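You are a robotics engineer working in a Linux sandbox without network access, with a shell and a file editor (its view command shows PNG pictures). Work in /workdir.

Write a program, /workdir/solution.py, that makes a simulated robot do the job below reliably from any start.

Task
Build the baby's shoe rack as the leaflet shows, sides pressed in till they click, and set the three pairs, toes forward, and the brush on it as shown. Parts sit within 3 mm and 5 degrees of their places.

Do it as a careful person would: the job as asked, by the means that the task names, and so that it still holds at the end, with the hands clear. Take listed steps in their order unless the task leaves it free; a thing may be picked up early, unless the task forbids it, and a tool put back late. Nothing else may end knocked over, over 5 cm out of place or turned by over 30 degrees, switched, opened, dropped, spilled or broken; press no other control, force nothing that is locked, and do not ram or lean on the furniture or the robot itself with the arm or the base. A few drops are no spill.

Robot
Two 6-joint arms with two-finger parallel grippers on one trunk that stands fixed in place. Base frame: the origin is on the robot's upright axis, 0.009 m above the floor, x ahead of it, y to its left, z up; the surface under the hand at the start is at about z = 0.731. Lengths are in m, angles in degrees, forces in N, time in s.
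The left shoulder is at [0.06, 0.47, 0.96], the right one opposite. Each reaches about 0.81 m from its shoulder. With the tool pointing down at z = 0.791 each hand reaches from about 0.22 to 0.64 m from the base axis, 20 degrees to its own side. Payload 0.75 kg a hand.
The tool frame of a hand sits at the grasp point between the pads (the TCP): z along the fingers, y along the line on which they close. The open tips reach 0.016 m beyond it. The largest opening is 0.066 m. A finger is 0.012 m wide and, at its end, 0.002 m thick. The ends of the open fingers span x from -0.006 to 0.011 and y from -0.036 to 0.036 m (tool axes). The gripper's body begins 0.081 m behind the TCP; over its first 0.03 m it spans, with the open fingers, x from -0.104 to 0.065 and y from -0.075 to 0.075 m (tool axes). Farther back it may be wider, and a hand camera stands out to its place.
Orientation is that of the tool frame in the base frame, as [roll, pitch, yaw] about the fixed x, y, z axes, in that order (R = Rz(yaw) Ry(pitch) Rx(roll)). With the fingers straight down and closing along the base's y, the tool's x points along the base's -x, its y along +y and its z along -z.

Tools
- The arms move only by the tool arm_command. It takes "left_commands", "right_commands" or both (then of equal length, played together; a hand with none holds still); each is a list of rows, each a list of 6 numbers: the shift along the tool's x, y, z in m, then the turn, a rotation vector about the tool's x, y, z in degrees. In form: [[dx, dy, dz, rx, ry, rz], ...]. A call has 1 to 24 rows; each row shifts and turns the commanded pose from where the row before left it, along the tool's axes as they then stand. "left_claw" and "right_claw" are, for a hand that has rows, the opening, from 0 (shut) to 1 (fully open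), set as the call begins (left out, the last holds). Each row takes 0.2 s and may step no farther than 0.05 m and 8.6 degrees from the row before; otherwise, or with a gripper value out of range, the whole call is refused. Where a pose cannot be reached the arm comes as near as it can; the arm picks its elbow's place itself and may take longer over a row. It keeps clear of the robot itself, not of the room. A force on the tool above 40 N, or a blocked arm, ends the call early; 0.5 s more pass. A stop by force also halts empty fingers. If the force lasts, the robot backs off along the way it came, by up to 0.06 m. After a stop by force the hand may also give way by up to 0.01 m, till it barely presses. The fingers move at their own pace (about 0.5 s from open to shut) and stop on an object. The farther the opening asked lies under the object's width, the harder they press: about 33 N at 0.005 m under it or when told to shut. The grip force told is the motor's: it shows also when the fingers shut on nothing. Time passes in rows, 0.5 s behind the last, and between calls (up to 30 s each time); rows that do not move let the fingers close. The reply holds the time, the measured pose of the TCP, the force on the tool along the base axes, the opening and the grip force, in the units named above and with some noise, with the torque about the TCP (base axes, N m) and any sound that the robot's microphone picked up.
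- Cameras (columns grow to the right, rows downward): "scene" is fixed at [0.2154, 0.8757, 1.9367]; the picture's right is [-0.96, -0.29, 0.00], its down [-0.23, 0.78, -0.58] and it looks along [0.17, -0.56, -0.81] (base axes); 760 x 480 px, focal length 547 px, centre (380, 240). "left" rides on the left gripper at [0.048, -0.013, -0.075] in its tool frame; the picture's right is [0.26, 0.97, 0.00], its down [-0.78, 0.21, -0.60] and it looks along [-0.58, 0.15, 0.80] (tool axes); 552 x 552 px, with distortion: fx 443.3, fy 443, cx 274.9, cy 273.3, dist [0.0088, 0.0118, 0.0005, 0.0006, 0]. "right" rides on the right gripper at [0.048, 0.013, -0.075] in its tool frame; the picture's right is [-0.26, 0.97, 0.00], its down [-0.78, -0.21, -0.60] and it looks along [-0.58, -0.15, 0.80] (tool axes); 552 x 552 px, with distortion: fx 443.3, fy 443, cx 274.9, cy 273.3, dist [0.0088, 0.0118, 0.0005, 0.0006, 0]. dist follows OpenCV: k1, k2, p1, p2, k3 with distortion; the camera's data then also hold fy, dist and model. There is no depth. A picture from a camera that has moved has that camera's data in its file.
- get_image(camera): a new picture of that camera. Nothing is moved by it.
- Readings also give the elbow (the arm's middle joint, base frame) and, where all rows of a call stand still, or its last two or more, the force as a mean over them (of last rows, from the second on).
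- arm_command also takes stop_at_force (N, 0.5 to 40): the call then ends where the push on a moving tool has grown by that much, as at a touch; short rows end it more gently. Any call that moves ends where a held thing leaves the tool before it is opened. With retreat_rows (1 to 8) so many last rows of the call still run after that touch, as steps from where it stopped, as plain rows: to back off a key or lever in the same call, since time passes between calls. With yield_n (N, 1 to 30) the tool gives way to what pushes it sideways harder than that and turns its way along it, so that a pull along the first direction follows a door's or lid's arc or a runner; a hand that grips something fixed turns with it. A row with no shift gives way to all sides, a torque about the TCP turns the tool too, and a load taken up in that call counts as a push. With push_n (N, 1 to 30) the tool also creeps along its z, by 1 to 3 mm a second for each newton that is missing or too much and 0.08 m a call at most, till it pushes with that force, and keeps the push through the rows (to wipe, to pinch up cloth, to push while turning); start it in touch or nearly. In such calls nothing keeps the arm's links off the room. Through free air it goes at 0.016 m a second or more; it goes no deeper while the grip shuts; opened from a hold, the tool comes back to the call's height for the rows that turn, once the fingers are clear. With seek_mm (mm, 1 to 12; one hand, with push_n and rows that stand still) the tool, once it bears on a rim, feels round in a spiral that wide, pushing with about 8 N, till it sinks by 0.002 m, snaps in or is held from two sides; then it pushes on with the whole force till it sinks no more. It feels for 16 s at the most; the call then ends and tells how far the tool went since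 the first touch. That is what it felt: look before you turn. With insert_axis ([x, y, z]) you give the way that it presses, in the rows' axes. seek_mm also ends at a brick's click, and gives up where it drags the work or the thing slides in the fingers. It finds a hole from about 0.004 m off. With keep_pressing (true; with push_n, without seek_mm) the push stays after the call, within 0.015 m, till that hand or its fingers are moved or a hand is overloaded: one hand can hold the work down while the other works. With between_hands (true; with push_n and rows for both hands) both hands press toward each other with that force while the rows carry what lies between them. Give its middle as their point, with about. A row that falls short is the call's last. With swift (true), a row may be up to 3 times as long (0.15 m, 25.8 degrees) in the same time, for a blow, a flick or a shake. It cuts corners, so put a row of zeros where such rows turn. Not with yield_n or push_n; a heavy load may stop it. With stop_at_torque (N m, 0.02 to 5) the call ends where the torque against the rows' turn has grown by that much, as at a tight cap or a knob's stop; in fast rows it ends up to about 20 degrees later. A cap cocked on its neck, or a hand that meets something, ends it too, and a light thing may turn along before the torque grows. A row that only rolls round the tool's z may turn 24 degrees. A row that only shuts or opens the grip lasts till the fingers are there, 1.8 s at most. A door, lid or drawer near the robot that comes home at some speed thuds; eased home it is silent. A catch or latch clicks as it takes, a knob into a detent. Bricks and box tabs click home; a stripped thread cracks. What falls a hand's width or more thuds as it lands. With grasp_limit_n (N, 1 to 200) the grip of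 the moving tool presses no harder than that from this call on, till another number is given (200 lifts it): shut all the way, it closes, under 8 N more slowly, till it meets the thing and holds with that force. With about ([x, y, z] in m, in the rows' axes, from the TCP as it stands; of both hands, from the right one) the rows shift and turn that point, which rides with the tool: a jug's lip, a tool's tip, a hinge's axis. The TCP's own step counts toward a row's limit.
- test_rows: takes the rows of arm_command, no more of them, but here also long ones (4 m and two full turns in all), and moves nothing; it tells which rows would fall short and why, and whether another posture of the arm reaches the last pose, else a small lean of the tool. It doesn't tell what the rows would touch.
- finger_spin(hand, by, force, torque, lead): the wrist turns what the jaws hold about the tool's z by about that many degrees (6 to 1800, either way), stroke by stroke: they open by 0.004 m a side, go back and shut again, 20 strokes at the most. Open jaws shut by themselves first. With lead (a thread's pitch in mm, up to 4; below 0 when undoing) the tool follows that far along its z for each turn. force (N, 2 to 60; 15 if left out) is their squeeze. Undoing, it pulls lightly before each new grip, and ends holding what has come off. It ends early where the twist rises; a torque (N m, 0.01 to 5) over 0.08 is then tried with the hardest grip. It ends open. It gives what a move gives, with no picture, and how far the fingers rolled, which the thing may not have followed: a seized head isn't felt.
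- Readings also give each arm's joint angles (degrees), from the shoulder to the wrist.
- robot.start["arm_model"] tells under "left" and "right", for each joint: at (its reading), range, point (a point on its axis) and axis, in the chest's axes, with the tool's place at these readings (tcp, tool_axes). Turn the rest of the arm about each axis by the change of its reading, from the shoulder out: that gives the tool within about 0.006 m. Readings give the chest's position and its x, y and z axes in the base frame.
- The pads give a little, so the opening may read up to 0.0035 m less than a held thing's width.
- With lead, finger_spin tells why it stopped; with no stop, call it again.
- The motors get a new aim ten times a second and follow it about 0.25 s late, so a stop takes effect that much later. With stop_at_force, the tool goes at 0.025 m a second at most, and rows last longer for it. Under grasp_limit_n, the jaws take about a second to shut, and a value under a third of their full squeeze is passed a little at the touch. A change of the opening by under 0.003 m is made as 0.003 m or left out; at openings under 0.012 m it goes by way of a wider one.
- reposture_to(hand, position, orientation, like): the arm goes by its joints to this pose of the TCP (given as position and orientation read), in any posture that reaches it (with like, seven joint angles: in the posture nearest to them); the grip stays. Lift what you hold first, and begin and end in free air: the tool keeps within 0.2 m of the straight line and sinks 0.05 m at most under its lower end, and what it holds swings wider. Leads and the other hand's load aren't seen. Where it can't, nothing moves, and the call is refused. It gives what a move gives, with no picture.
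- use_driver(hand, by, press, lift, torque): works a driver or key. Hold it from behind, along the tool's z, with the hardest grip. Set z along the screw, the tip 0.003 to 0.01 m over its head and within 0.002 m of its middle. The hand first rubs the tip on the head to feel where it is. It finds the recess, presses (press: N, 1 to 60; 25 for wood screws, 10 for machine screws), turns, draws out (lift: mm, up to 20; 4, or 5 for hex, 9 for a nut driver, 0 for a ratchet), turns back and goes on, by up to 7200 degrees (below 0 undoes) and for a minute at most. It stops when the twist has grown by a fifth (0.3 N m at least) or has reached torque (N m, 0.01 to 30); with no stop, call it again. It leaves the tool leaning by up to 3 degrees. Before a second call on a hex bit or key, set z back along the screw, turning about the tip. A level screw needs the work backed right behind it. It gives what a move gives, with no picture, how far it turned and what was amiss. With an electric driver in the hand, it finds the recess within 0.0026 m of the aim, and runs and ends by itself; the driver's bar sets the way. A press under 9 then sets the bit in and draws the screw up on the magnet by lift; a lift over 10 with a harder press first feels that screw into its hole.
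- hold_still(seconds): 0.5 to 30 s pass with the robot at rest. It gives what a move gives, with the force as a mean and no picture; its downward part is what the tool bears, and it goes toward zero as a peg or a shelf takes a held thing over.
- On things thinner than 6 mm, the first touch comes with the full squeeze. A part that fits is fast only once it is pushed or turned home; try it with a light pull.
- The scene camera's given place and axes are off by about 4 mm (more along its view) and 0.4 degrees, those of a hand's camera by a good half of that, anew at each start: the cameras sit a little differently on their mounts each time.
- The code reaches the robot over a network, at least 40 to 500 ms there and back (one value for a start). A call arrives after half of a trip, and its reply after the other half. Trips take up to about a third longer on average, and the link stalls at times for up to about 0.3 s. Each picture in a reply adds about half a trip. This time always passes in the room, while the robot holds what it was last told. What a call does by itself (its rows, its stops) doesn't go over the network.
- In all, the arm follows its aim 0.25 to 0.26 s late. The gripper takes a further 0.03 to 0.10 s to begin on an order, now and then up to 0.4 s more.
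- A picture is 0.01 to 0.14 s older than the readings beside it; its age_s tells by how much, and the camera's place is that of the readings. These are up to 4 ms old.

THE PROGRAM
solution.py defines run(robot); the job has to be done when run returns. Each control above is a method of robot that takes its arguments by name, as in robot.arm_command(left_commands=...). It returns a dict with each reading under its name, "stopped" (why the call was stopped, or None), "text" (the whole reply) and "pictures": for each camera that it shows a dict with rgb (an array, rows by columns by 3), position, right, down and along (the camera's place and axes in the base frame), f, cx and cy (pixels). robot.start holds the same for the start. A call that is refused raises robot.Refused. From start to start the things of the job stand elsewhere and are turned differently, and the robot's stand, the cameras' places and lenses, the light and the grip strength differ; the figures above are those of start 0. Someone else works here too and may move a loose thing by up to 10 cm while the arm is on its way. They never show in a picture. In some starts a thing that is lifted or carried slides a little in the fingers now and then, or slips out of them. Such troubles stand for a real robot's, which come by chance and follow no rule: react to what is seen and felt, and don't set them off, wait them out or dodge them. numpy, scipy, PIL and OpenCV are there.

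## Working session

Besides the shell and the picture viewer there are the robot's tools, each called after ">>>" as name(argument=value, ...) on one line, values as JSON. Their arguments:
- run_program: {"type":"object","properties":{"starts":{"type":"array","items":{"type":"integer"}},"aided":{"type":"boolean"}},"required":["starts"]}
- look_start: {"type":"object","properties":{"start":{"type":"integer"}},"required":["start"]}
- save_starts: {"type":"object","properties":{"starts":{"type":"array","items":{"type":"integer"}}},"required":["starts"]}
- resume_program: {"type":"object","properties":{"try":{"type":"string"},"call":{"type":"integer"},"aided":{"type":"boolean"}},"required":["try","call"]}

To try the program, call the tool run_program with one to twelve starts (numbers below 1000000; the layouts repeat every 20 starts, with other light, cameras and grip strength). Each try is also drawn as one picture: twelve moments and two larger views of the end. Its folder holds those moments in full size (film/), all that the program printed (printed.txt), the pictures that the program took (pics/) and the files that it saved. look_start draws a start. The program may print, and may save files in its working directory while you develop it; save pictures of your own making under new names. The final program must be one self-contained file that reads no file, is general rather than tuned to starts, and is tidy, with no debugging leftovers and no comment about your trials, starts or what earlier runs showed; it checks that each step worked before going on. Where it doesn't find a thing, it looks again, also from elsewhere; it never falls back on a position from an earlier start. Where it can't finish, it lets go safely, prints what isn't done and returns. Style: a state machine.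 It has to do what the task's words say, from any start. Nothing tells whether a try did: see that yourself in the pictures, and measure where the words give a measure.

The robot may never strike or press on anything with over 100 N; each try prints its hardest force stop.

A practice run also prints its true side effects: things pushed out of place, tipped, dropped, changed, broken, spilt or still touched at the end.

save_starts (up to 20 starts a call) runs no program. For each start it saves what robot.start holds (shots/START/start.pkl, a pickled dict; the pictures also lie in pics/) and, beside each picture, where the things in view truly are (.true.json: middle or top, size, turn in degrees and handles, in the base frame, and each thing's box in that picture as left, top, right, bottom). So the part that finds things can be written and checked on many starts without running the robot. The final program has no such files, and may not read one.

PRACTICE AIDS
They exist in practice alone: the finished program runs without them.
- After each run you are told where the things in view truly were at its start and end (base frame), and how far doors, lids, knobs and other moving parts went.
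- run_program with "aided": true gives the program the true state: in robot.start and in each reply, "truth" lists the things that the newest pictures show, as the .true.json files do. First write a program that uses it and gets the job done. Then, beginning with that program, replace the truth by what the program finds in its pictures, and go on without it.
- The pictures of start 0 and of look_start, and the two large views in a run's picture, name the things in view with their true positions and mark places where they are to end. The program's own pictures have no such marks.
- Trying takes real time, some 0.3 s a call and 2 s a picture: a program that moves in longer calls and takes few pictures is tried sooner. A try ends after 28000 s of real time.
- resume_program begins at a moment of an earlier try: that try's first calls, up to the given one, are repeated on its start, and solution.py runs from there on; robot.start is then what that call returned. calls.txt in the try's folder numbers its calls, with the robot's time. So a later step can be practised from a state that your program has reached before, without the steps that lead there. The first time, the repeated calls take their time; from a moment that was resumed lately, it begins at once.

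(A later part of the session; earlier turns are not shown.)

```bash
cd /workdir; wc -l src/*.py; cat src/10_geo.py src/20_shapes.py
```

```text
  148 src/10_geo.py
  179 src/20_shapes.py
   84 src/30_filter.py
  232 src/40_vision.py
  189 src/50_arm.py
  261 src/60_room.py
  172 src/70_motion.py
  124 src/75_plan.py
   86 src/80_skills.py
  128 src/90_job.py
 1603 total
"""Builds the baby's shoe rack and sets the shoes and the brush on it.

Lengths are in millimetres and angles in radians. The world frame is the base
frame lowered or raised so that z = 0 is the table top. One Kalman filter holds
the errors of the arms and cameras together with the pose of every part; it is
fed by fitting the parts' outlines to the pictures.
"""
import copy
import itertools
from types import SimpleNamespace as Record

import cv2
import numpy as np
from scipy.ndimage import gaussian_filter1d
from scipy.spatial.transform import Rotation

DEG = np.pi / 180
HANDS = ("left", "right")
UP = np.array([0.0, 0.0, 1.0])


# ---------------------------------------------------------------- geometry

def turn(axis, angle):
    c, s = np.cos(angle), np.sin(angle)
    i, j = (axis + 1) % 3, (axis + 2) % 3
    pose = np.eye(4)
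    pose[i, i], pose[i, j], pose[j, i], pose[j, j] = c, -s, s, c
    return pose


def shift(x=0.0, y=0.0, z=0.0):
    pose = np.eye(4)
    pose[:3, 3] = x, y, z
    return pose


def from_twist(twist):
    pose = shift(*twist[:3])
    pose[:3, :3] = cv2.Rodrigues(np.array(twist[3:], float))[0]
    return pose


def to_twist(pose):
    return np.concatenate([pose[:3, 3], Rotation.from_matrix(pose[:3, :3]).as_rotvec()])


def inverse(pose):
    out = np.eye(4)
    out[:3, :3] = pose[:3, :3].T
    out[:3, 3] = -pose[:3, 3] @ pose[:3, :3]
    return out


def apply(pose, points):
    return np.asarray(points) @ pose[:3, :3].T + pose[:3, 3]


def adjoint(pose):
    x, y, z = pose[:3, 3]
    out = np.zeros((6, 6))
    out[:3, :3] = out[3:, 3:] = pose[:3, :3]
    out[:3, 3:] = np.array([[0, -z, y], [z, 0, -x], [-y, x, 0]]) @ pose[:3, :3]
    return out


def norm(vectors):
    return np.sqrt(np.square(vectors).sum(-1))


def unit(vectors):
    return vectors / np.maximum(norm(vectors), 1e-12)[..., None]


def heading(pose):
    return np.arctan2(pose[1, 0], pose[0, 0])


def spread(x, y, z, roll, pitch, yaw):
    """Standard deviations of a pose, given in millimetres and degrees."""
    return np.array([x, y, z, roll * DEG, pitch * DEG, yaw * DEG])


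def covariance(sigma, pose):
    """The covariance in a pose's own axes, for standard deviations along its parent's axes."""
    root = np.kron(np.eye(2), pose[:3, :3].T) * sigma
    return root @ root.T


def corners(box):
    return np.array(list(itertools.product(*zip(box[:3], box[3:6]))), float)


# -------------------------------------------------------------- kinematics

SHOULDER = {"left": np.array([60.0, 470.0, 960.0]), "right": np.array([60.0, -470.0, 960.0])}
UPPER_ARM, FOREARM, HAND = np.array([59.55, 0.0, 300.0]), 300.0, 199.7
JOINT_AXES = (2, 1, 1, 0, 1, 0)
JOINT_LOW = np.array([-150, -35, 24, -150, 8, -171]) * DEG
JOINT_HIGH = np.array([150, 67.5, 168, 150, 122, 171]) * DEG


def links(q):
    """Frames of the six joints and of the tool, relative to the shoulder."""
    waist = turn(2, q[0])
    shoulder = waist @ turn(1, q[1])
    elbow = shoulder @ shift(*UPPER_ARM) @ turn(1, q[2] - np.pi / 2)
    forearm = elbow @ shift(FOREARM) @ turn(0, q[3])
    wrist = forearm @ turn(1, q[4])
    flange = wrist @ turn(0, q[5])
    return np.array([waist, shoulder, elbow, forearm, wrist, flange,
                     flange @ shift(HAND) @ turn(1, np.pi / 2)])


def solve_joints(tool):
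    """Joint angles for a tool pose relative to the shoulder, or None if it is too far."""
    wrist = tool[:3, 3] - HAND * tool[:3, 2]
    reach, upper = norm(wrist), norm(UPPER_ARM)
    if not 50 < reach < upper + FOREARM:
        return None
    rise = np.arcsin(wrist[2] / reach)
    at_shoulder = np.arccos((upper ** 2 + reach ** 2 - FOREARM ** 2) / (2 * upper * reach))
    at_wrist = np.arccos((FOREARM ** 2 + reach ** 2 - upper ** 2) / (2 * FOREARM * reach))
    waist = np.arctan2(wrist[1], wrist[0])
    shoulder = np.arctan2(UPPER_ARM[2], UPPER_ARM[0]) - rise - at_shoulder
    rest = (turn(2, waist) @ turn(1, at_wrist - rise)).T @ tool @ turn(1, -np.pi / 2)
    return np.array([waist, shoulder, at_wrist - rise + np.pi / 2 - shoulder,
                     np.arctan2(rest[1, 0], -rest[2, 0]), np.arccos(min(1, max(-1, rest[0, 0]))),
                     np.arctan2(rest[0, 1], rest[0, 2])])


def joint_jacobian(frames):
    """Motion of the tool point per joint, along the world's axes."""
    axes = frames[range(6), :3, JOINT_AXES]
    return np.hstack([np.cross(axes, frames[6, :3, 3] - frames[:6, :3, 3]), axes]).T


def gravity_torque(frames, load=0.0):
    """Torque (N m) that the arm's weight and a load (kg) put on each joint."""
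    axes, origins = frames[range(6), :3, JOINT_AXES], frames[:6, :3, 3]
    torque = np.zeros(6)
    for link, mass, centre in ((1, 0.79, (20, 0, 226)), (2, 0.32, (106, 0, 0)),
                               (3, 0.41, (-49, 7, 0)), (4, 0.12, (47, 0, 11)),
                               (5, 0.60, (112, 0, 9)), (5, load, (HAND, 0, 0))):
        lever = (apply(frames[link], centre) - origins)[:link + 1]
        moment = lever[:, 0] * axes[:link + 1, 1] - lever[:, 1] * axes[:link + 1, 0]
        torque[:link + 1] += 0.00981 * mass * moment
    return torque


# ------------------------------------------------------------------ shapes

TABLE, WOOD, MINT, WHITE, YELLOW, RED, TEAL, DARK = range(8)
GROOVE_X, GROOVE_FLOOR, PLINTH_TOP = 105.0, 6.0, 16.0
NOTCH_Y = (-110.0, -78.0, -46.0, -14.0, 20.0, 52.0, 84.0, 116.0)
STEP_HEIGHT = (40.0, 95.0)
HOLDER_X, HOLDER_FLOOR = 24.0, 5.0


class BoxShape:
    """A body made of boxes, each (x0, x1, y0, y1, z0, z1, paint, edge radii)."""

    def __init__(self, name, *boxes):
        self.name = name
        self.boxes = np.array([box[0:6:2] + box[1:6:2] for box in boxes], float)
        self.paints = np.array([box[6] for box in boxes])
        self.paint = self.paints[0]
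        self.bounds = np.concatenate([self.boxes[:, :3].min(0), self.boxes[:, 3:].max(0)])
        self.solids = self.bounds[None]
        rows = np.array([row for box, given in zip(self.boxes, boxes)
                         for row in self.edge_samples(box, given[6], given[7])])
        self.point, self.face, self.flank = rows[:, 0:3], rows[:, 3:6], rows[:, 6:9]
        self.radius, self.edge_paint = rows[:, 9:10], rows[:, 10].astype(int)

    def edge_samples(self, box, paint, radii):
        same = self.boxes[self.paints == paint]
        for (axis, a, b), sign_a, sign_b in itertools.product(((0, 2, 1), (1, 2, 0), (2, 1, 0)),
                                                              (-1, 1), (-1, 1)):
            length = box[3 + axis] - box[axis]
            count = int(np.sqrt(length) * 1.9 - 3.4)
            face, flank = np.eye(3)[a] * sign_a, np.eye(3)[b] * sign_b
            for share in (np.arange(count) + 0.5) / max(count, 1):
                point = np.where(face + flank > 0, box[3:], box[:3])
                point[axis] += 1.5 + share * (length - 3)
                beside = point + 0.1 * np.array([face - flank, flank - face, face + flank])
                inside = (beside[:, None] > same[:, :3]) & (beside[:, None] < same[:, 3:])
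                if not inside.all(2).any():
                    yield [*point, *face, *flank, radii[axis], paint]

    def outline(self, eye):
        """The edge samples that face an eye, given in the body's frame."""
        sight = unit(eye - self.point)
        on_face, on_flank = (sight * self.face).sum(1), (sight * self.flank).sum(1)
        crease = (on_face > 0) & (on_flank > 0)
        along, diagonal = np.cross(self.face, self.flank), self.face + self.flank
        out = unit(np.cross(along, sight))
        out *= np.sign((out * np.where(crease[:, None], self.flank - self.face, diagonal)).sum(1))[:, None]
        point = self.point + self.radius * (np.where(crease[:, None], diagonal * 0.707, out) - diagonal)
        keep = (np.maximum(on_face, on_flank) > 0.15) & ~(crease & (np.minimum(on_face, on_flank) < 0.15))
        return Record(point=point[keep], probe=self.point[keep], along=along[keep], out=out[keep],
                      paint=self.edge_paint[keep], crease=crease[keep])


# Cross-sections of a shoe's upper, toe first: y, middle x, half width, lower z, upper z.
SHOE_SECTIONS = np.array([
    [-50.7, 6.8, 1.5, 15.4, 22.7], [-49.0, 6.4, 7.1, 14.4, 21.7], [-43.0, 5.6, 11.9, 12.3, 19.9],
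    [-33.0, 4.2, 15.4, 9.4, 18.2], [-20.0, 2.6, 17.7, 7.3, 19.9], [-6.0, 1.2, 15.3, 6.6, 24.8],
    [10.0, 0.1, 14.3, 7.1, 30.0], [27.0, -0.6, 14.0, 8.4, 30.8], [41.0, -0.8, 12.5, 10.5, 29.4],
    [48.5, -0.9, 9.5, 11.9, 27.3], [52.1, -1.0, 2.0, 12.6, 24.1]])
# Its strap: both y, middle x, half width, lower z, upper z; then the roundness of upper and strap.
SHOE_STRAP = np.array([-9.4, -1.0, -0.2, 17.6, 8.0, 32.2, 0.47, 0.88])


class ShoeShape:
    """A shoe with its toe toward -y; the toe curves toward +x or -x as `curve` is 1 or -1."""

    name = "shoe"

    def __init__(self, paint, curve):
        self.paint, self.curve = paint, curve
        self.boxes = np.array([[-14, -8, 0, 14, 51, 27], [2.5 * curve - 17.5, -36, 0, 2.5 * curve + 17.5, -8, 19],
                               [5.5 * curve - 11, -51, 0, 5.5 * curve + 11, -36, 20]])
        self.solids, self.paints = self.boxes, np.full(3, paint)
        self.bounds = np.array([2 * curve - 19, -52.5, 0, 2 * curve + 19, 52.5, 28])
        steps = np.arange(0, len(SHOE_SECTIONS) - 0.9, 1 / 3)
        sections = [np.interp(steps, range(len(column)), column) for column in SHOE_SECTIONS.T]
        self.grid = self.arches(*np.array(sections)[:, :, None], SHOE_STRAP[6])
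        self.normal = unit(np.cross(np.gradient(self.grid, axis=0), np.gradient(self.grid, axis=1))) * curve
        self.strap = self.arches(SHOE_STRAP[:2, None], *SHOE_STRAP[2:6], SHOE_STRAP[7])

    def arches(self, y, middle, half, low, high, roundness):
        angle = np.linspace(0, np.pi, 15)
        x = middle + half * np.sign(np.cos(angle)) * np.abs(np.cos(angle)) ** roundness
        z = low + (high - low) * np.abs(np.sin(angle)) ** roundness
        return np.stack(np.broadcast_arrays(x * self.curve, y, z), -1)

    def outline(self, eye):
        """The rim of the coloured upper as the eye sees it, and the edges of the strap."""
        facing = (unit(eye - self.grid) * self.normal).sum(2)
        pieces = []
        for a, b in ((np.s_[:-1, :], np.s_[1:, :]), (np.s_[:, :-1], np.s_[:, 1:])):
            flips = facing[a] * facing[b] < 0
            share = (facing[a][flips] / (facing[a][flips] - facing[b][flips]))[:, None]
            point, out = (v[a][flips] * (1 - share) + v[b][flips] * share for v in (self.grid, self.normal))
            pieces.append((point, np.cross(out, eye - point), out, self.paint))
        for side in (0, -1):
            seen, welt = facing[:, side] > 0, self.grid[:, side]
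            pieces.append((welt[seen], np.gradient(welt, axis=0)[seen], self.normal[seen, side] - UP, self.paint))
        for arch, sign in zip(self.strap, (-1, 1)):
            along = unit(np.gradient(arch, axis=0))
            seen = (np.cross([0, self.curve, 0], along) * unit(eye - arch)).sum(1) > 0.45
            seen[[0, 7, -1]] = False
            pieces.append((arch[seen], along[seen], arch[seen] * 0 + [0, sign, 0], WHITE))
        point, along, out = (np.vstack([piece[i] for piece in pieces]) for i in range(3))
        paint = np.concatenate([np.full(len(piece[0]), piece[3]) for piece in pieces])
        return Record(point=point, probe=point, along=unit(along), out=out, paint=paint,
                      crease=np.zeros(len(point), bool))


def bar_shape(name, height, paint):
    rounded = (1.5, 1.0, 1.0)
    return BoxShape(name, (-125, 125, -8, 8, 8, height, paint, rounded),
                    *[(x0, x1, -8, 8, 0, 8, paint, rounded)
                      for x0, x1 in ((-125, -110.5), (-99.5, 99.5), (110.5, 125))])


def side_boxes(x=0.0, z=0.0):
    ends = sorted([-130, 0, 0, 130] + [y + half for y in NOTCH_Y for half in (-8.5, 8.5)])
    low, high = z + np.array(STEP_HEIGHT) - 8
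    teeth = [(y0, y1, (low, high)[y1 > 0], z + STEP_HEIGHT[y1 > 0], WHITE, (2.5, 0.3, 0.3))
             for y0, y1 in zip(ends[::2], ends[1::2])]
    plates = [(-130, 130, z, low, WHITE, SHARP), (0, 130, low, high, WHITE, SHARP)]
    return [(x - 5, x + 5, *box) for box in plates + teeth]


def grooved_board(half_width, groove, floor, front):
    lands = ((-half_width, -groove - 5.5), (5.5 - groove, groove - 5.5), (groove + 5.5, half_width))
    return [(-half_width, half_width, -130.7, 140, 0, floor, WOOD, SHARP),
            (-half_width, half_width, -140, -130.7, 0, 16, front, SHARP),
            (-half_width, half_width, 130.7, 140, floor, 16, WOOD, SHARP),
            *[(x0, x1, -130.7, 130.7, floor, 16, WOOD, SHARP) for x0, x1 in lands]]


SHARP = (0.0, 0.0, 0.0)
PLINTH = BoxShape("plinth", *grooved_board(125, GROOVE_X, GROOVE_FLOOR, MINT))
HOLDER = BoxShape("holder", *grooved_board(40, HOLDER_X, HOLDER_FLOOR, WOOD))
FULL_HOLDER = BoxShape("full holder", *grooved_board(40, HOLDER_X, HOLDER_FLOOR, WOOD),
                       *side_boxes(-HOLDER_X, HOLDER_FLOOR), *side_boxes(HOLDER_X, HOLDER_FLOOR))
SIDE = BoxShape("side", *side_boxes())
SIDE.solids = np.array([[-5, -130, 0, 5, 0, STEP_HEIGHT[0]], [-5, 0, 0, 5, 130, STEP_HEIGHT[1]]])
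SLAT, RAIL = bar_shape("slat", 16, WOOD), bar_shape("rail", 32, MINT)
BRUSH = BoxShape("brush", (-11, 11, -45, 45, 14, 26, WOOD, (2, 2, 8)), (-9, 9, -42, 42, 0, 14, DARK, SHARP))
LEAFLET = BoxShape("leaflet", (-210, 210, 0, 2, 0, 305, WHITE, SHARP))
SHOES = {(paint, curve): ShoeShape(paint, curve) for paint in (YELLOW, RED, TEAL) for curve in (1, -1)}

# The finger on the +y side with the gripper shut, in the tool frame: its hull, and the three
# edges that its camera sees against the room (start, way, outward direction).
FINGER_HULL = np.array([[x, y, z] for z, xs, ys in ((16, (-1.6, 8.5), (0, 1.9)), (-26, (-17, 16.8), (4.3, 20.2)),
                                                    (-42, (-23, 24), (6, 24)), (-62, (-18, 19), (8, 24)))
                        for x in xs for y in ys])
FINGER_EDGES = np.array([[[8.63, 0.04, 16.26], [-10.13, -0.18, -0.36], [0, 0, 1]],
                         [[8.29, 1.98, 15.82], [7.03, 15.34, -35.06], [0, 1, 1]],
                         [[-1.63, -0.12, 15.9], [-12.77, 3.6, -34.9], [-1, 0, 0]]])
FINGERTIP = np.array([3.5, 0.0, 16.0])


def finger_points(points, gap):
    """Points of the shut +y finger, moved to both fingers at an opening."""
    moved = points + [0, gap / 2, 0]
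    return np.array([moved, moved * [1, -1, 1]])


class FingerShape:
    """The outline of both fingers at a given opening."""

    name = "fingers"

    def __init__(self, gap):
        self.gap = gap

    def outline(self, eye):
        share = np.tile(np.linspace(0.12, 0.9, 12), 3)[:, None]
        start, way, out = np.repeat(FINGER_EDGES, 12, 0).transpose(1, 0, 2)
        point = np.vstack(finger_points(start + share * way, self.gap))
        return Record(point=point, probe=point, along=np.vstack(finger_points(unit(way), 0)),
                      out=np.vstack(finger_points(out, 0)), paint=np.full(len(point), DARK),
                      crease=np.zeros(len(point), bool))
```

```bash
cd /workdir; cat runs/012_start6/notes.txt | cut -c1-260 | tail -60; tail -5 runs/012_start6/printed.txt; cat runs/012_start6/calls.txt | tail -20 | cut -c1-200
```

```text
[101] == pick 1.01 side 3 left lean 10 cost 0.11 True
[103]  view l pl0:1.00/21/0.5 si3:0.99/103/1.6 ho1:0.94/36/1.0 si4:0.85/65/0.3 sh16:0.88/27/0.9 sh15:0.79/48/1.3 sh13!:0.58/48/1.6
[107]  view l pl0:0.97/66/2.0 si3:1.00/33/1.6 ho1:0.98/16/1.8
[113] take side hover miss [-0.25 -0.08 1.06] at grasp [ 0.85 0.32 -1. -0.14 -0.03 -0.23] [ 0.09 -0.21 0.93]
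[114] closed 9.20 [ 0.38 -0.05 0.45 -0.15 -0.03 -0.12] [ 0. -1.58 5.86]
[114] == carry 1.34
[117] == place 1.39
[120]  view r pl0:1.00/18/0.5 sl5:0.97/18/0.7 ra12!:0.97/10/0.5 sl6:1.00/36/0.4 sl9:0.99/53/0.2 ra11:0.99/56/0.3 sl7:0.97/31/0.2 si3:0.99/72/1.6
[122]  view r pl0:1.00/38/0.9 br19:0.93/14/1.5 si3:0.93/37/1.6 sl9!:1.00/6/0.7 ra11:0.95/23/0.5 sl5:0.96/57/0.5 sl7:1.00/24/0.4
[122] in hand True [ 0.57 -1. -0.37 -0.36 -0.31 -0.04] 0.40
[130]  view r pl0:1.00/37/0.4 si3:0.94/39/1.1 br19:0.93/14/0.8 sl5:0.95/55/0.4 sl7:1.00/24/0.3 ra11:0.96/23/0.4 sl9!:1.00/6/0.6
[130] over [[ 0.09 -0.54 0.88] [-0.06 0.69 0.43]] [-0.05 -0.03 13.76 -0.07 0.03 0.31]
[131] lower 0.00 8.21 h 9.01 [ 0.44 0.81 9.05 -0.07 -0.06 0.22] [ 0.35 -0.4 0.07]
[132] lower 0.00 3.51 h 4.30 [ 0.15 0.69 4.34 -0.07 -0.16 0.22] [ 0.28 -0.52 -0.34]
[133] press 10 [ 0.76 -0.94 11.51] [-105.69 0.46 6.39 -0.16 -0.15 0.1 ] [ 0.35 0.66 -0.15 0.22 0.2 0.13]
[134] press 18 [ 0.71 -0.96 19.44] [-105.89 0.49 6.29 -0.16 -0.15 0.1 ] [0.33 1.81 0.36 0.44 0.06 0.11]
[135] EXTRA {'heard': 'snap'}
[135] press 26 [-0.66 -1.85 25.09] [-105.47 0.02 3.63 -0.26 -0.05 -0.02] [ 0.41 2.53 1.17 0.66 -0.09 0.06]
[136] press 34 [ 3.76 -5.41 25.57] [-106.15 -0.67 -4.43 -0.36 0.05 -0.07] [ 0.41 3.14 1.12 0.89 0.72 -0.11]
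[137] press 42 [ 7.15 -8.37 25.27] [-107.21 -3.55 -15.49 -0.86 0.54 -0.2 ] [ 0.55 3.16 1.5 1.14 1.13 -0.17]
[138] press 50 [ 9.9 -11.66 24.61] [-108.45 -7.24 -24.93 -1.37 1.11 -0.24] [ 0.75 3.37 1.84 1.35 1.36 -0.06]
[139] press 58 [ 11.17 -14.51 23.84] [-110.15 -12.4 -35.84 -2.07 1.78 -0.32] [1. 3.45 2.06 1.65 1.63 0.03]
[140] press 66 [ 10.6 -14.95 23.73] [-112.86 -18.97 -48.83 -3.08 2.82 -0.4 ] [1.3 3.04 2.71 1.91 1.48 0.24]
[141] press 74 [ 11.32 -15.99 29.22] [-113.65 -20.28 -51.26 -3.18 3.02 -0.56] [1.39 3.98 3.11 2.06 1.45 0.18]
[142] EXTRA {'stopped': 'stopped in row 2 (left hand): the force on the tool passed its limit at 43 N (the readings are from after the stop); the commanded pose is now the measured one', 'stops so far': '1, the hardest at 43 N', 'stopped in row 2 (left hand)':
[142] Traceback (most recent call last): File "solution.py", line 1671, in run state = getattr(job, state)() File "solution.py", line 1583, in place press(arm) ~~~~~^^^^^ File "solution.py", line 1459, in press arm.follow([q] * 2, push=force, pause=2) ~~~~~~~~
d
    raise Trouble(f"the {self.hand} arm was stopped: {reply['stopped'] or 'out of reach'}")
<run_path>.Trouble: the left arm was stopped: stopped in row 2 (left hand): the force on the tool passed its limit at 43 N (the readings are from after the stop); the commanded pose is now the measured one

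123 315.0 s arm_command
124 317.7 s arm_command
125 320.4 s arm_command
126 323.1 s arm_command
127 325.8 s arm_command
128 328.5 s arm_command
129 331.1 s arm_command
130 331.6 s get_image
131 333.4 s arm_command
132 335.1 s arm_command
133 336.8 s arm_command
134 338.4 s arm_command
135 340.1 s arm_command
136 341.8 s arm_command
137 343.4 s arm_command
138 345.1 s arm_command
139 346.8 s arm_command
140 348.5 s arm_command
141 350.1 s arm_command
142 351.3 s arm_command
```

```bash
cd /workdir; cat src/30_filter.py src/40_vision.py
```

```text
# --------------------------------------------------------------- estimator

class Belief:
    """A Kalman filter whose state is handed out in blocks."""

    def __init__(self):
        self.x, self.cov = np.zeros(0), np.zeros((0, 0))

    def add(self, sigma):
        block = slice(len(self.x), len(self.x) + len(sigma))
        self.x, self.cov = np.pad(self.x, (0, len(sigma))), np.pad(self.cov, (0, len(sigma)))
        self.fade(block, sigma)
        return block

    def fade(self, block, sigma, keep=0.0):
        """Lets a block forget its value, all of it or all but the share `keep`."""
        self.x[block] *= keep
        self.cov[block, :] *= keep
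        self.cov[:, block] *= keep
        self.cov[block, block] += np.diag(np.square(sigma)) * (1 - keep ** 2)

    def substitute(self, block, jacobian):
        """Gives a block a new meaning: its error is now `jacobian` times the state's error."""
        self.x[block] = 0
        self.cov[block, :] = jacobian @ self.cov
        self.cov[:, block] = self.cov @ jacobian.T

    def fuse(self, jacobian, information, pull):
        """Takes in a measurement of `jacobian` times the state, in information form."""
        cross = self.cov @ jacobian.T
        gain = cross @ np.linalg.inv(np.eye(len(pull)) + information @ jacobian @ cross)
        self.x += gain @ pull
        self.cov -= gain @ information @ cross.T
        self.cov = (self.cov + self.cov.T) / 2


class Frame:
    """An uncertain pose, relative to a parent frame or to the world."""

    def __init__(self, belief, parent, local, sigma):
        self.belief, self.parent, self.nominal = belief, parent, local
        self.block = belief.add(sigma)

    @property
    def local(self):
        return self.nominal @ from_twist(self.belief.x[self.block])

    @property
    def pose(self):
        return self.parent.pose @ self.local if self.parent else self.local

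    def jacobian(self):
        """Twist of this frame, in its own axes, per change of the state."""
        out = np.zeros((6, len(self.belief.x)))
        out[:, self.block] = np.eye(6)
        return out + adjoint(inverse(self.local)) @ self.parent.jacobian() if self.parent else out

    def relative(self, other):
        if other is None:
            return self.pose, self.jacobian()
        pose = inverse(other.pose) @ self.pose
        return pose, self.jacobian() - adjoint(inverse(pose)) @ other.jacobian()

    def doubt(self, other=None):
        jacobian = self.relative(other)[1]
        return np.sqrt(np.abs(np.diag(jacobian @ self.belief.cov @ jacobian.T)))

    def attach(self, parent):
        self.nominal, jacobian = self.relative(parent)
        self.parent = parent
        self.belief.substitute(self.block, jacobian)

    def put(self, parent, local, sigma):
        self.parent, self.nominal = parent, local
        self.belief.fade(self.block, np.zeros(6))
        self.blur(sigma)

    def blur(self, sigma):
        """Adds doubt, given along the parent's axes."""
        self.nominal = self.local
        self.belief.x[self.block] = 0
        self.belief.cov[self.block, self.block] += covariance(sigma, self.nominal)


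# ------------------------------------------------------------------ vision

MODEL_ERROR = spread(0.12, 0.12, 0.15, 0.06, 0.06, 0.04)


class Palette:
    """What each paint looks like to one camera: log(R/G), log(B/G) and log brightness."""

    def __init__(self):
        self.mean = np.array([[-0.18, 0.12, 4.5], [0.2, -0.38, 4.9], [-0.25, -0.2, 5.0], [0.03, -0.08, 5.1],
                              [0.22, -1.15, 4.8], [0.95, -0.05, 4.3], [-0.7, -0.03, 4.5], [0.02, -0.05, 3.6]])
        self.sigma = np.array([[0.09, 0.1, 0.45], [0.1, 0.15, 0.5], [0.1, 0.1, 0.4], [0.05, 0.08, 0.35],
                               [0.15, 0.25, 0.5], [0.25, 0.25, 0.5], [0.18, 0.15, 0.5], [0.09, 0.1, 0.35]])
        self.learned = np.zeros(len(self.mean))

    @staticmethod
    def features(rgb):
        red, green, blue = np.moveaxis(np.log(rgb.astype(np.float32) + 6), -1, 0)
        return np.stack([red - green, blue - green, (red + green + blue) / 3], -1)

    def classify(self, rgb):
        """The probability of each paint, along a new last axis."""
        features = self.features(rgb)
        weight = np.stack([(1 + np.square((features - mean) / sigma).sum(-1) / 8) ** -5.5 / sigma.prod()
                           for mean, sigma in zip(np.float32(self.mean), np.float32(self.sigma))], -1)
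        return weight / weight.sum(-1, keepdims=True)

    def learn(self, paint, rgb):
        if len(rgb) >= 20:
            self.learned[paint] += 1
            rate = max(0.1, 1 / (self.learned[paint] + 0.3))
            change = rate * (np.median(self.features(rgb), 0) - self.mean[paint])
            self.mean[paint] += change
            if paint in (TABLE, WOOD, MINT):
                self.mean[self.learned == 0] += change / 3


class View:
    """One picture without its lens distortion, with the camera's frame and palette."""

    def __init__(self, picture, camera):
        self.camera = camera
        self.focal = np.array([picture["f"], picture.get("fy", picture["f"])], float)
        self.centre = np.array([picture["cx"], picture["cy"]]) - 0.5
        rgb = np.ascontiguousarray(picture["rgb"], np.uint8)
        if picture.get("dist") is not None:
            matrix = np.vstack([np.column_stack([np.diag(self.focal), self.centre]), UP])
            rgb = cv2.undistort(rgb, matrix, np.array(picture["dist"], float))
        self.rgb = rgb
        self.chances, self.fits = None, {}
        self.follow_camera()

    def follow_camera(self):
        self.pose = self.camera.frame.pose
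        self.clear = np.zeros(self.rgb.shape[:2], np.uint8)
        self.clear[6:-6, 6:-6] = 1

    def chance(self, paints):
        """For each pixel, the probability that it shows one of the paints."""
        if self.chances is None:
            self.chances = np.uint8(255 * self.camera.palette.classify(cv2.blur(self.rgb, (2, 2))))
        return np.float32(self.chances[..., paints].sum(2)) / 255

    def shows(self, points):
        pixels = self.pixels(points)
        return points[:, 2].max() > 30 and (pixels.max(0) > 0).all() and (pixels.min(0) < self.clear.shape[::-1]).all()

    def learn_colours(self, fit):
        edges = fit.edges
        inside, outside = (sample(self.rgb, edges.pixel + step * edges.normal) for step in (-3, 9))
        for paint in set(edges.paint) - {DARK}:
            self.camera.palette.learn(paint, inside[fit.hit & (edges.paint == paint)])
        self.camera.palette.learn(TABLE, outside[fit.hit & (edges.beyond == TABLE)])

    def pixels(self, points):
        """Pixels of points given in the camera's frame."""
        return points[..., :2] / np.maximum(points[..., 2:], 3.0) * self.focal + self.centre

    def rays(self, pixels):
        return np.column_stack([(pixels - self.centre) / self.focal, np.ones(len(pixels))])

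    def cover(self, mask, points, margin):
        """Blanks the convex hull of points, given in the camera's frame, in a mask."""
        points = points[points[:, 2] > 10]
        if len(points):
            hull = cv2.convexHull(np.clip(self.pixels(points), -2e4, 2e4).astype(np.int32))
            cv2.fillConvexPoly(mask, hull, 0)
            cv2.polylines(mask, [hull], True, 0, 2 * margin + 1)


def sample(image, pixels, mode=cv2.INTER_LINEAR):
    if not pixels.size:
        return np.zeros(pixels.shape[:-1] + image.shape[2:])
    grid = np.float32(pixels if pixels.ndim == 3 else pixels[None])
    return cv2.remap(image, grid, None, mode).reshape(pixels.shape[:-1] + image.shape[2:])


def cast(rays, bodies):
    """Depth and paint of what camera rays meet; bodies are (shape, pose in the camera)."""
    depth, paint = np.full(len(rays), np.inf), np.full(len(rays), TABLE)

    def entry(boxes, origin, slope):
        low, high = (boxes[:, :3] - origin) * slope[:, None], (boxes[:, 3:] - origin) * slope[:, None]
        near, far = np.minimum(low, high).max(2), np.maximum(low, high).min(2)
        return np.where((near < far) & (far > 0), near, np.inf)

    for shape, pose in bodies:
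        origin, slope = inverse(pose)[:3, 3], 1 / (rays @ pose[:3, :3] + 1e-12)
        which = np.flatnonzero(entry(shape.bounds[None], origin, slope)[:, 0] < depth)
        if len(which):
            near = entry(shape.boxes, origin, slope[which])
            nearer = near.min(1) < depth[which]
            depth[which[nearer]], paint[which[nearer]] = near.min(1)[nearer], shape.paints[near.argmin(1)][nearer]
    return depth, paint


def expected_edges(view, shape, pose, others):
    """Where a shape at a pose in the camera should show edges, and how they move with it."""
    line = shape.outline(inverse(pose)[:3, 3])
    point = apply(pose, line.point)
    pixel = view.pixels(point)
    along = view.pixels(point + 0.1 * line.along @ pose[:3, :3].T) - pixel
    normal = unit(along)[:, ::-1] * [1, -1]
    normal *= np.sign(((view.pixels(point + 0.1 * line.out @ pose[:3, :3].T) - pixel) * normal).sum(1))[:, None]
    keep = (point[:, 2] > 25) & (norm(along) * point[:, 2] > 0.03 * view.focal[0])
    keep = np.flatnonzero(keep & (sample(view.clear, pixel, cv2.INTER_NEAREST) > 0))
    probe = apply(pose, line.probe[keep])
    beside = view.pixels(probe) + np.reshape([0.02, 3.0, -3.0], (3, 1, 1)) * normal[keep]
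    rays = view.rays(beside.reshape(-1, 2))
    depth, paint = (v.reshape(3, -1) for v in cast(rays, others))
    seen = (depth[[0, 2]] > probe[:, 2] - 2).all(0) & (depth[1] > probe[:, 2] - 6)
    if isinstance(shape, BoxShape):
        own_depth, own_paint = (v.reshape(3, -1) for v in cast(rays, [(shape, pose)]))
        seen &= own_depth[0] > probe[:, 2] - 1
        paint = np.where(own_depth < depth, own_paint, paint)
    keep, beyond = keep[seen], paint[1][seen]
    point, normal = point[keep], normal[keep]
    lever = normal * view.focal / point[:, 2:]
    lever = np.column_stack([lever, -(lever * point[:, :2]).sum(1) / point[:, 2]]) @ pose[:3, :3]
    return Record(pixel=pixel[keep], normal=normal, paint=line.paint[keep], beyond=beyond,
                  crease=line.crease[keep], point=line.point[keep],
                  motion=np.hstack([lever, np.cross(line.point[keep], lever)]))


def found_edges(view, edges, reach):
    """The likeliest colour steps along each edge's normal: their offsets and their merits."""
    steps = np.arange(-reach - 4, reach + 4.1, 0.5)
    grid = edges.pixel[:, None] + steps[:, None] * edges.normal[:, None]
    along = (edges.normal[:, ::-1] * [1.3, -1.3])[:, None]
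    colour = sum(np.float32(sample(view.rgb, grid + k * along)) for k in (-1, 0, 1)) / 3
    slope = norm(gaussian_filter1d(colour, 1.5, axis=1, order=1))
    colour = gaussian_filter1d(colour, 1.2, axis=1)
    strength = slope / (colour.mean(2) + 25)
    peak = (slope > np.roll(slope, 1, 1)) & (slope >= np.roll(slope, -1, 1)) & (strength > 0.008)
    peak &= (np.abs(steps) <= reach) & (sample(view.clear, grid, cv2.INTER_NEAREST) > 0)
    row, at = np.nonzero(peak)
    inside, outside = colour[row, at - 4], colour[row, at + 4]
    own, beyond, each = edges.paint[row], edges.beyond[row], np.arange(len(row))
    within, without = view.camera.palette.classify(np.array([inside, outside]))
    contrast = np.where(own == beyond, np.where(inside.sum(1) > outside.sum(1), 1.0, 0.5),
                        1 - 0.6 * without[each, own])
    merit, offset = np.zeros(peak.shape), np.zeros(peak.shape)
    merit[row, at] = np.tanh(strength[row, at] / 0.035) * np.sqrt(within[each, own]) * contrast
    before, top, after = slope[row, at - 1], slope[row, at], slope[row, at + 1]
    offset[row, at] = steps[at] + 0.25 * (before - after) / (before - 2 * top + after)
    best = np.argsort(-merit, 1)[:, :3 if reach < 12 else 6]
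    return np.take_along_axis(offset, best, 1), np.take_along_axis(merit, best, 1)


def search_twist(motion, offset, merit, width):
    """Anneals a swarm of whitened twists toward the one that explains the most edges."""
    random = np.random.default_rng(0)
    rows = random.permutation(len(motion))[:140]
    motion, offset, merit = (np.float32(v[rows]) for v in (motion, offset, merit))
    swarm = 1.2 * random.standard_normal((1500 if width > 12 else 200, 6))
    blur = width / 2.5
    while True:
        miss = (np.float32(swarm) @ motion.T)[:, None] - offset.T
        score = (merit.T / (1 + np.square(miss / max(blur, 1.0)))).max(1).mean(1) - 0.004 * np.square(swarm).sum(1)
        elite = swarm[np.argsort(-score)[:16]]
        if blur < 1.0:
            return elite[0]
        step = np.linalg.cholesky(np.linalg.inv(6 * np.eye(6) + 6 * motion.T @ motion / len(motion) / blur ** 2))
        swarm = np.vstack([elite, np.repeat(elite, 14, 0) + random.standard_normal((224, 6)) @ step.T])
        blur *= 0.65


def plainness(edges):
    """How surely each edge shows: creases, like paints and edges in the shade of a foot count less."""
    return np.where(edges.crease | (edges.paint == edges.beyond) | (edges.point[:, 2] < 4), 0.25, 1.0)


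def softening(information):
    """The factor that keeps one fit from claiming more than the models are good for."""
    return np.linalg.inv(np.eye(6) + information * np.square(MODEL_ERROR))


def fit_shape(view, shape, pose, cov, others):
    """Fits a shape to a view from a pose in the camera with that covariance.

    Gives None if too little of it is in sight, else the share of its edges that were found
    and the measured twist in information form.
    """
    root = np.linalg.cholesky(cov + np.diag(np.square(MODEL_ERROR)))
    twist = np.zeros(6)
    for stage in range(4):
        edges = expected_edges(view, shape, pose @ from_twist(twist), others)
        if len(edges.pixel) < 10:
            return None
        motion = edges.motion @ root
        width = np.percentile(norm(motion), 90)
        offset, merit = found_edges(view, edges, 4 if stage else int(min(3 * width + 3, 130)))
        offset += (edges.motion @ twist)[:, None]
        state = search_twist(motion, offset, merit, width) if stage == 0 and width > 1.5 \
            else np.linalg.solve(root, twist)
        precision = np.where(edges.crease, 0.3, 1.0) / (0.25 + 0.006 * len(motion))
        for tolerance in (2.0, 1.4, 1.0, 0.8):
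            miss = offset - (motion @ state)[:, None]
            agreement = merit / (1 + np.square(miss / tolerance) / 2) ** 2
            target, weight = offset[range(len(miss)), agreement.argmax(1)], agreement.max(1) * precision
            state = np.linalg.solve(np.eye(6) + motion.T * weight @ motion, motion.T * weight @ target)
        moved, twist = np.abs(edges.motion @ (root @ state - twist)).max(), root @ state
        if moved < 2.5:
            break
    hit = ((np.abs(miss) < 1.0 + 0.5 * norm(edges.motion[:, :3])[:, None]) & (merit > 0.25)).any(1)
    information, pull = edges.motion.T * weight @ edges.motion, edges.motion.T * weight @ target
    soften, plain = softening(information), plainness(edges)
    return Record(share=np.average(hit, weights=plain), count=plain.sum(), twist=twist, surprise=norm(state),
                  information=soften @ information, pull=soften @ pull, edges=edges, hit=hit,
                  quality=agreement.max(1).mean())
```

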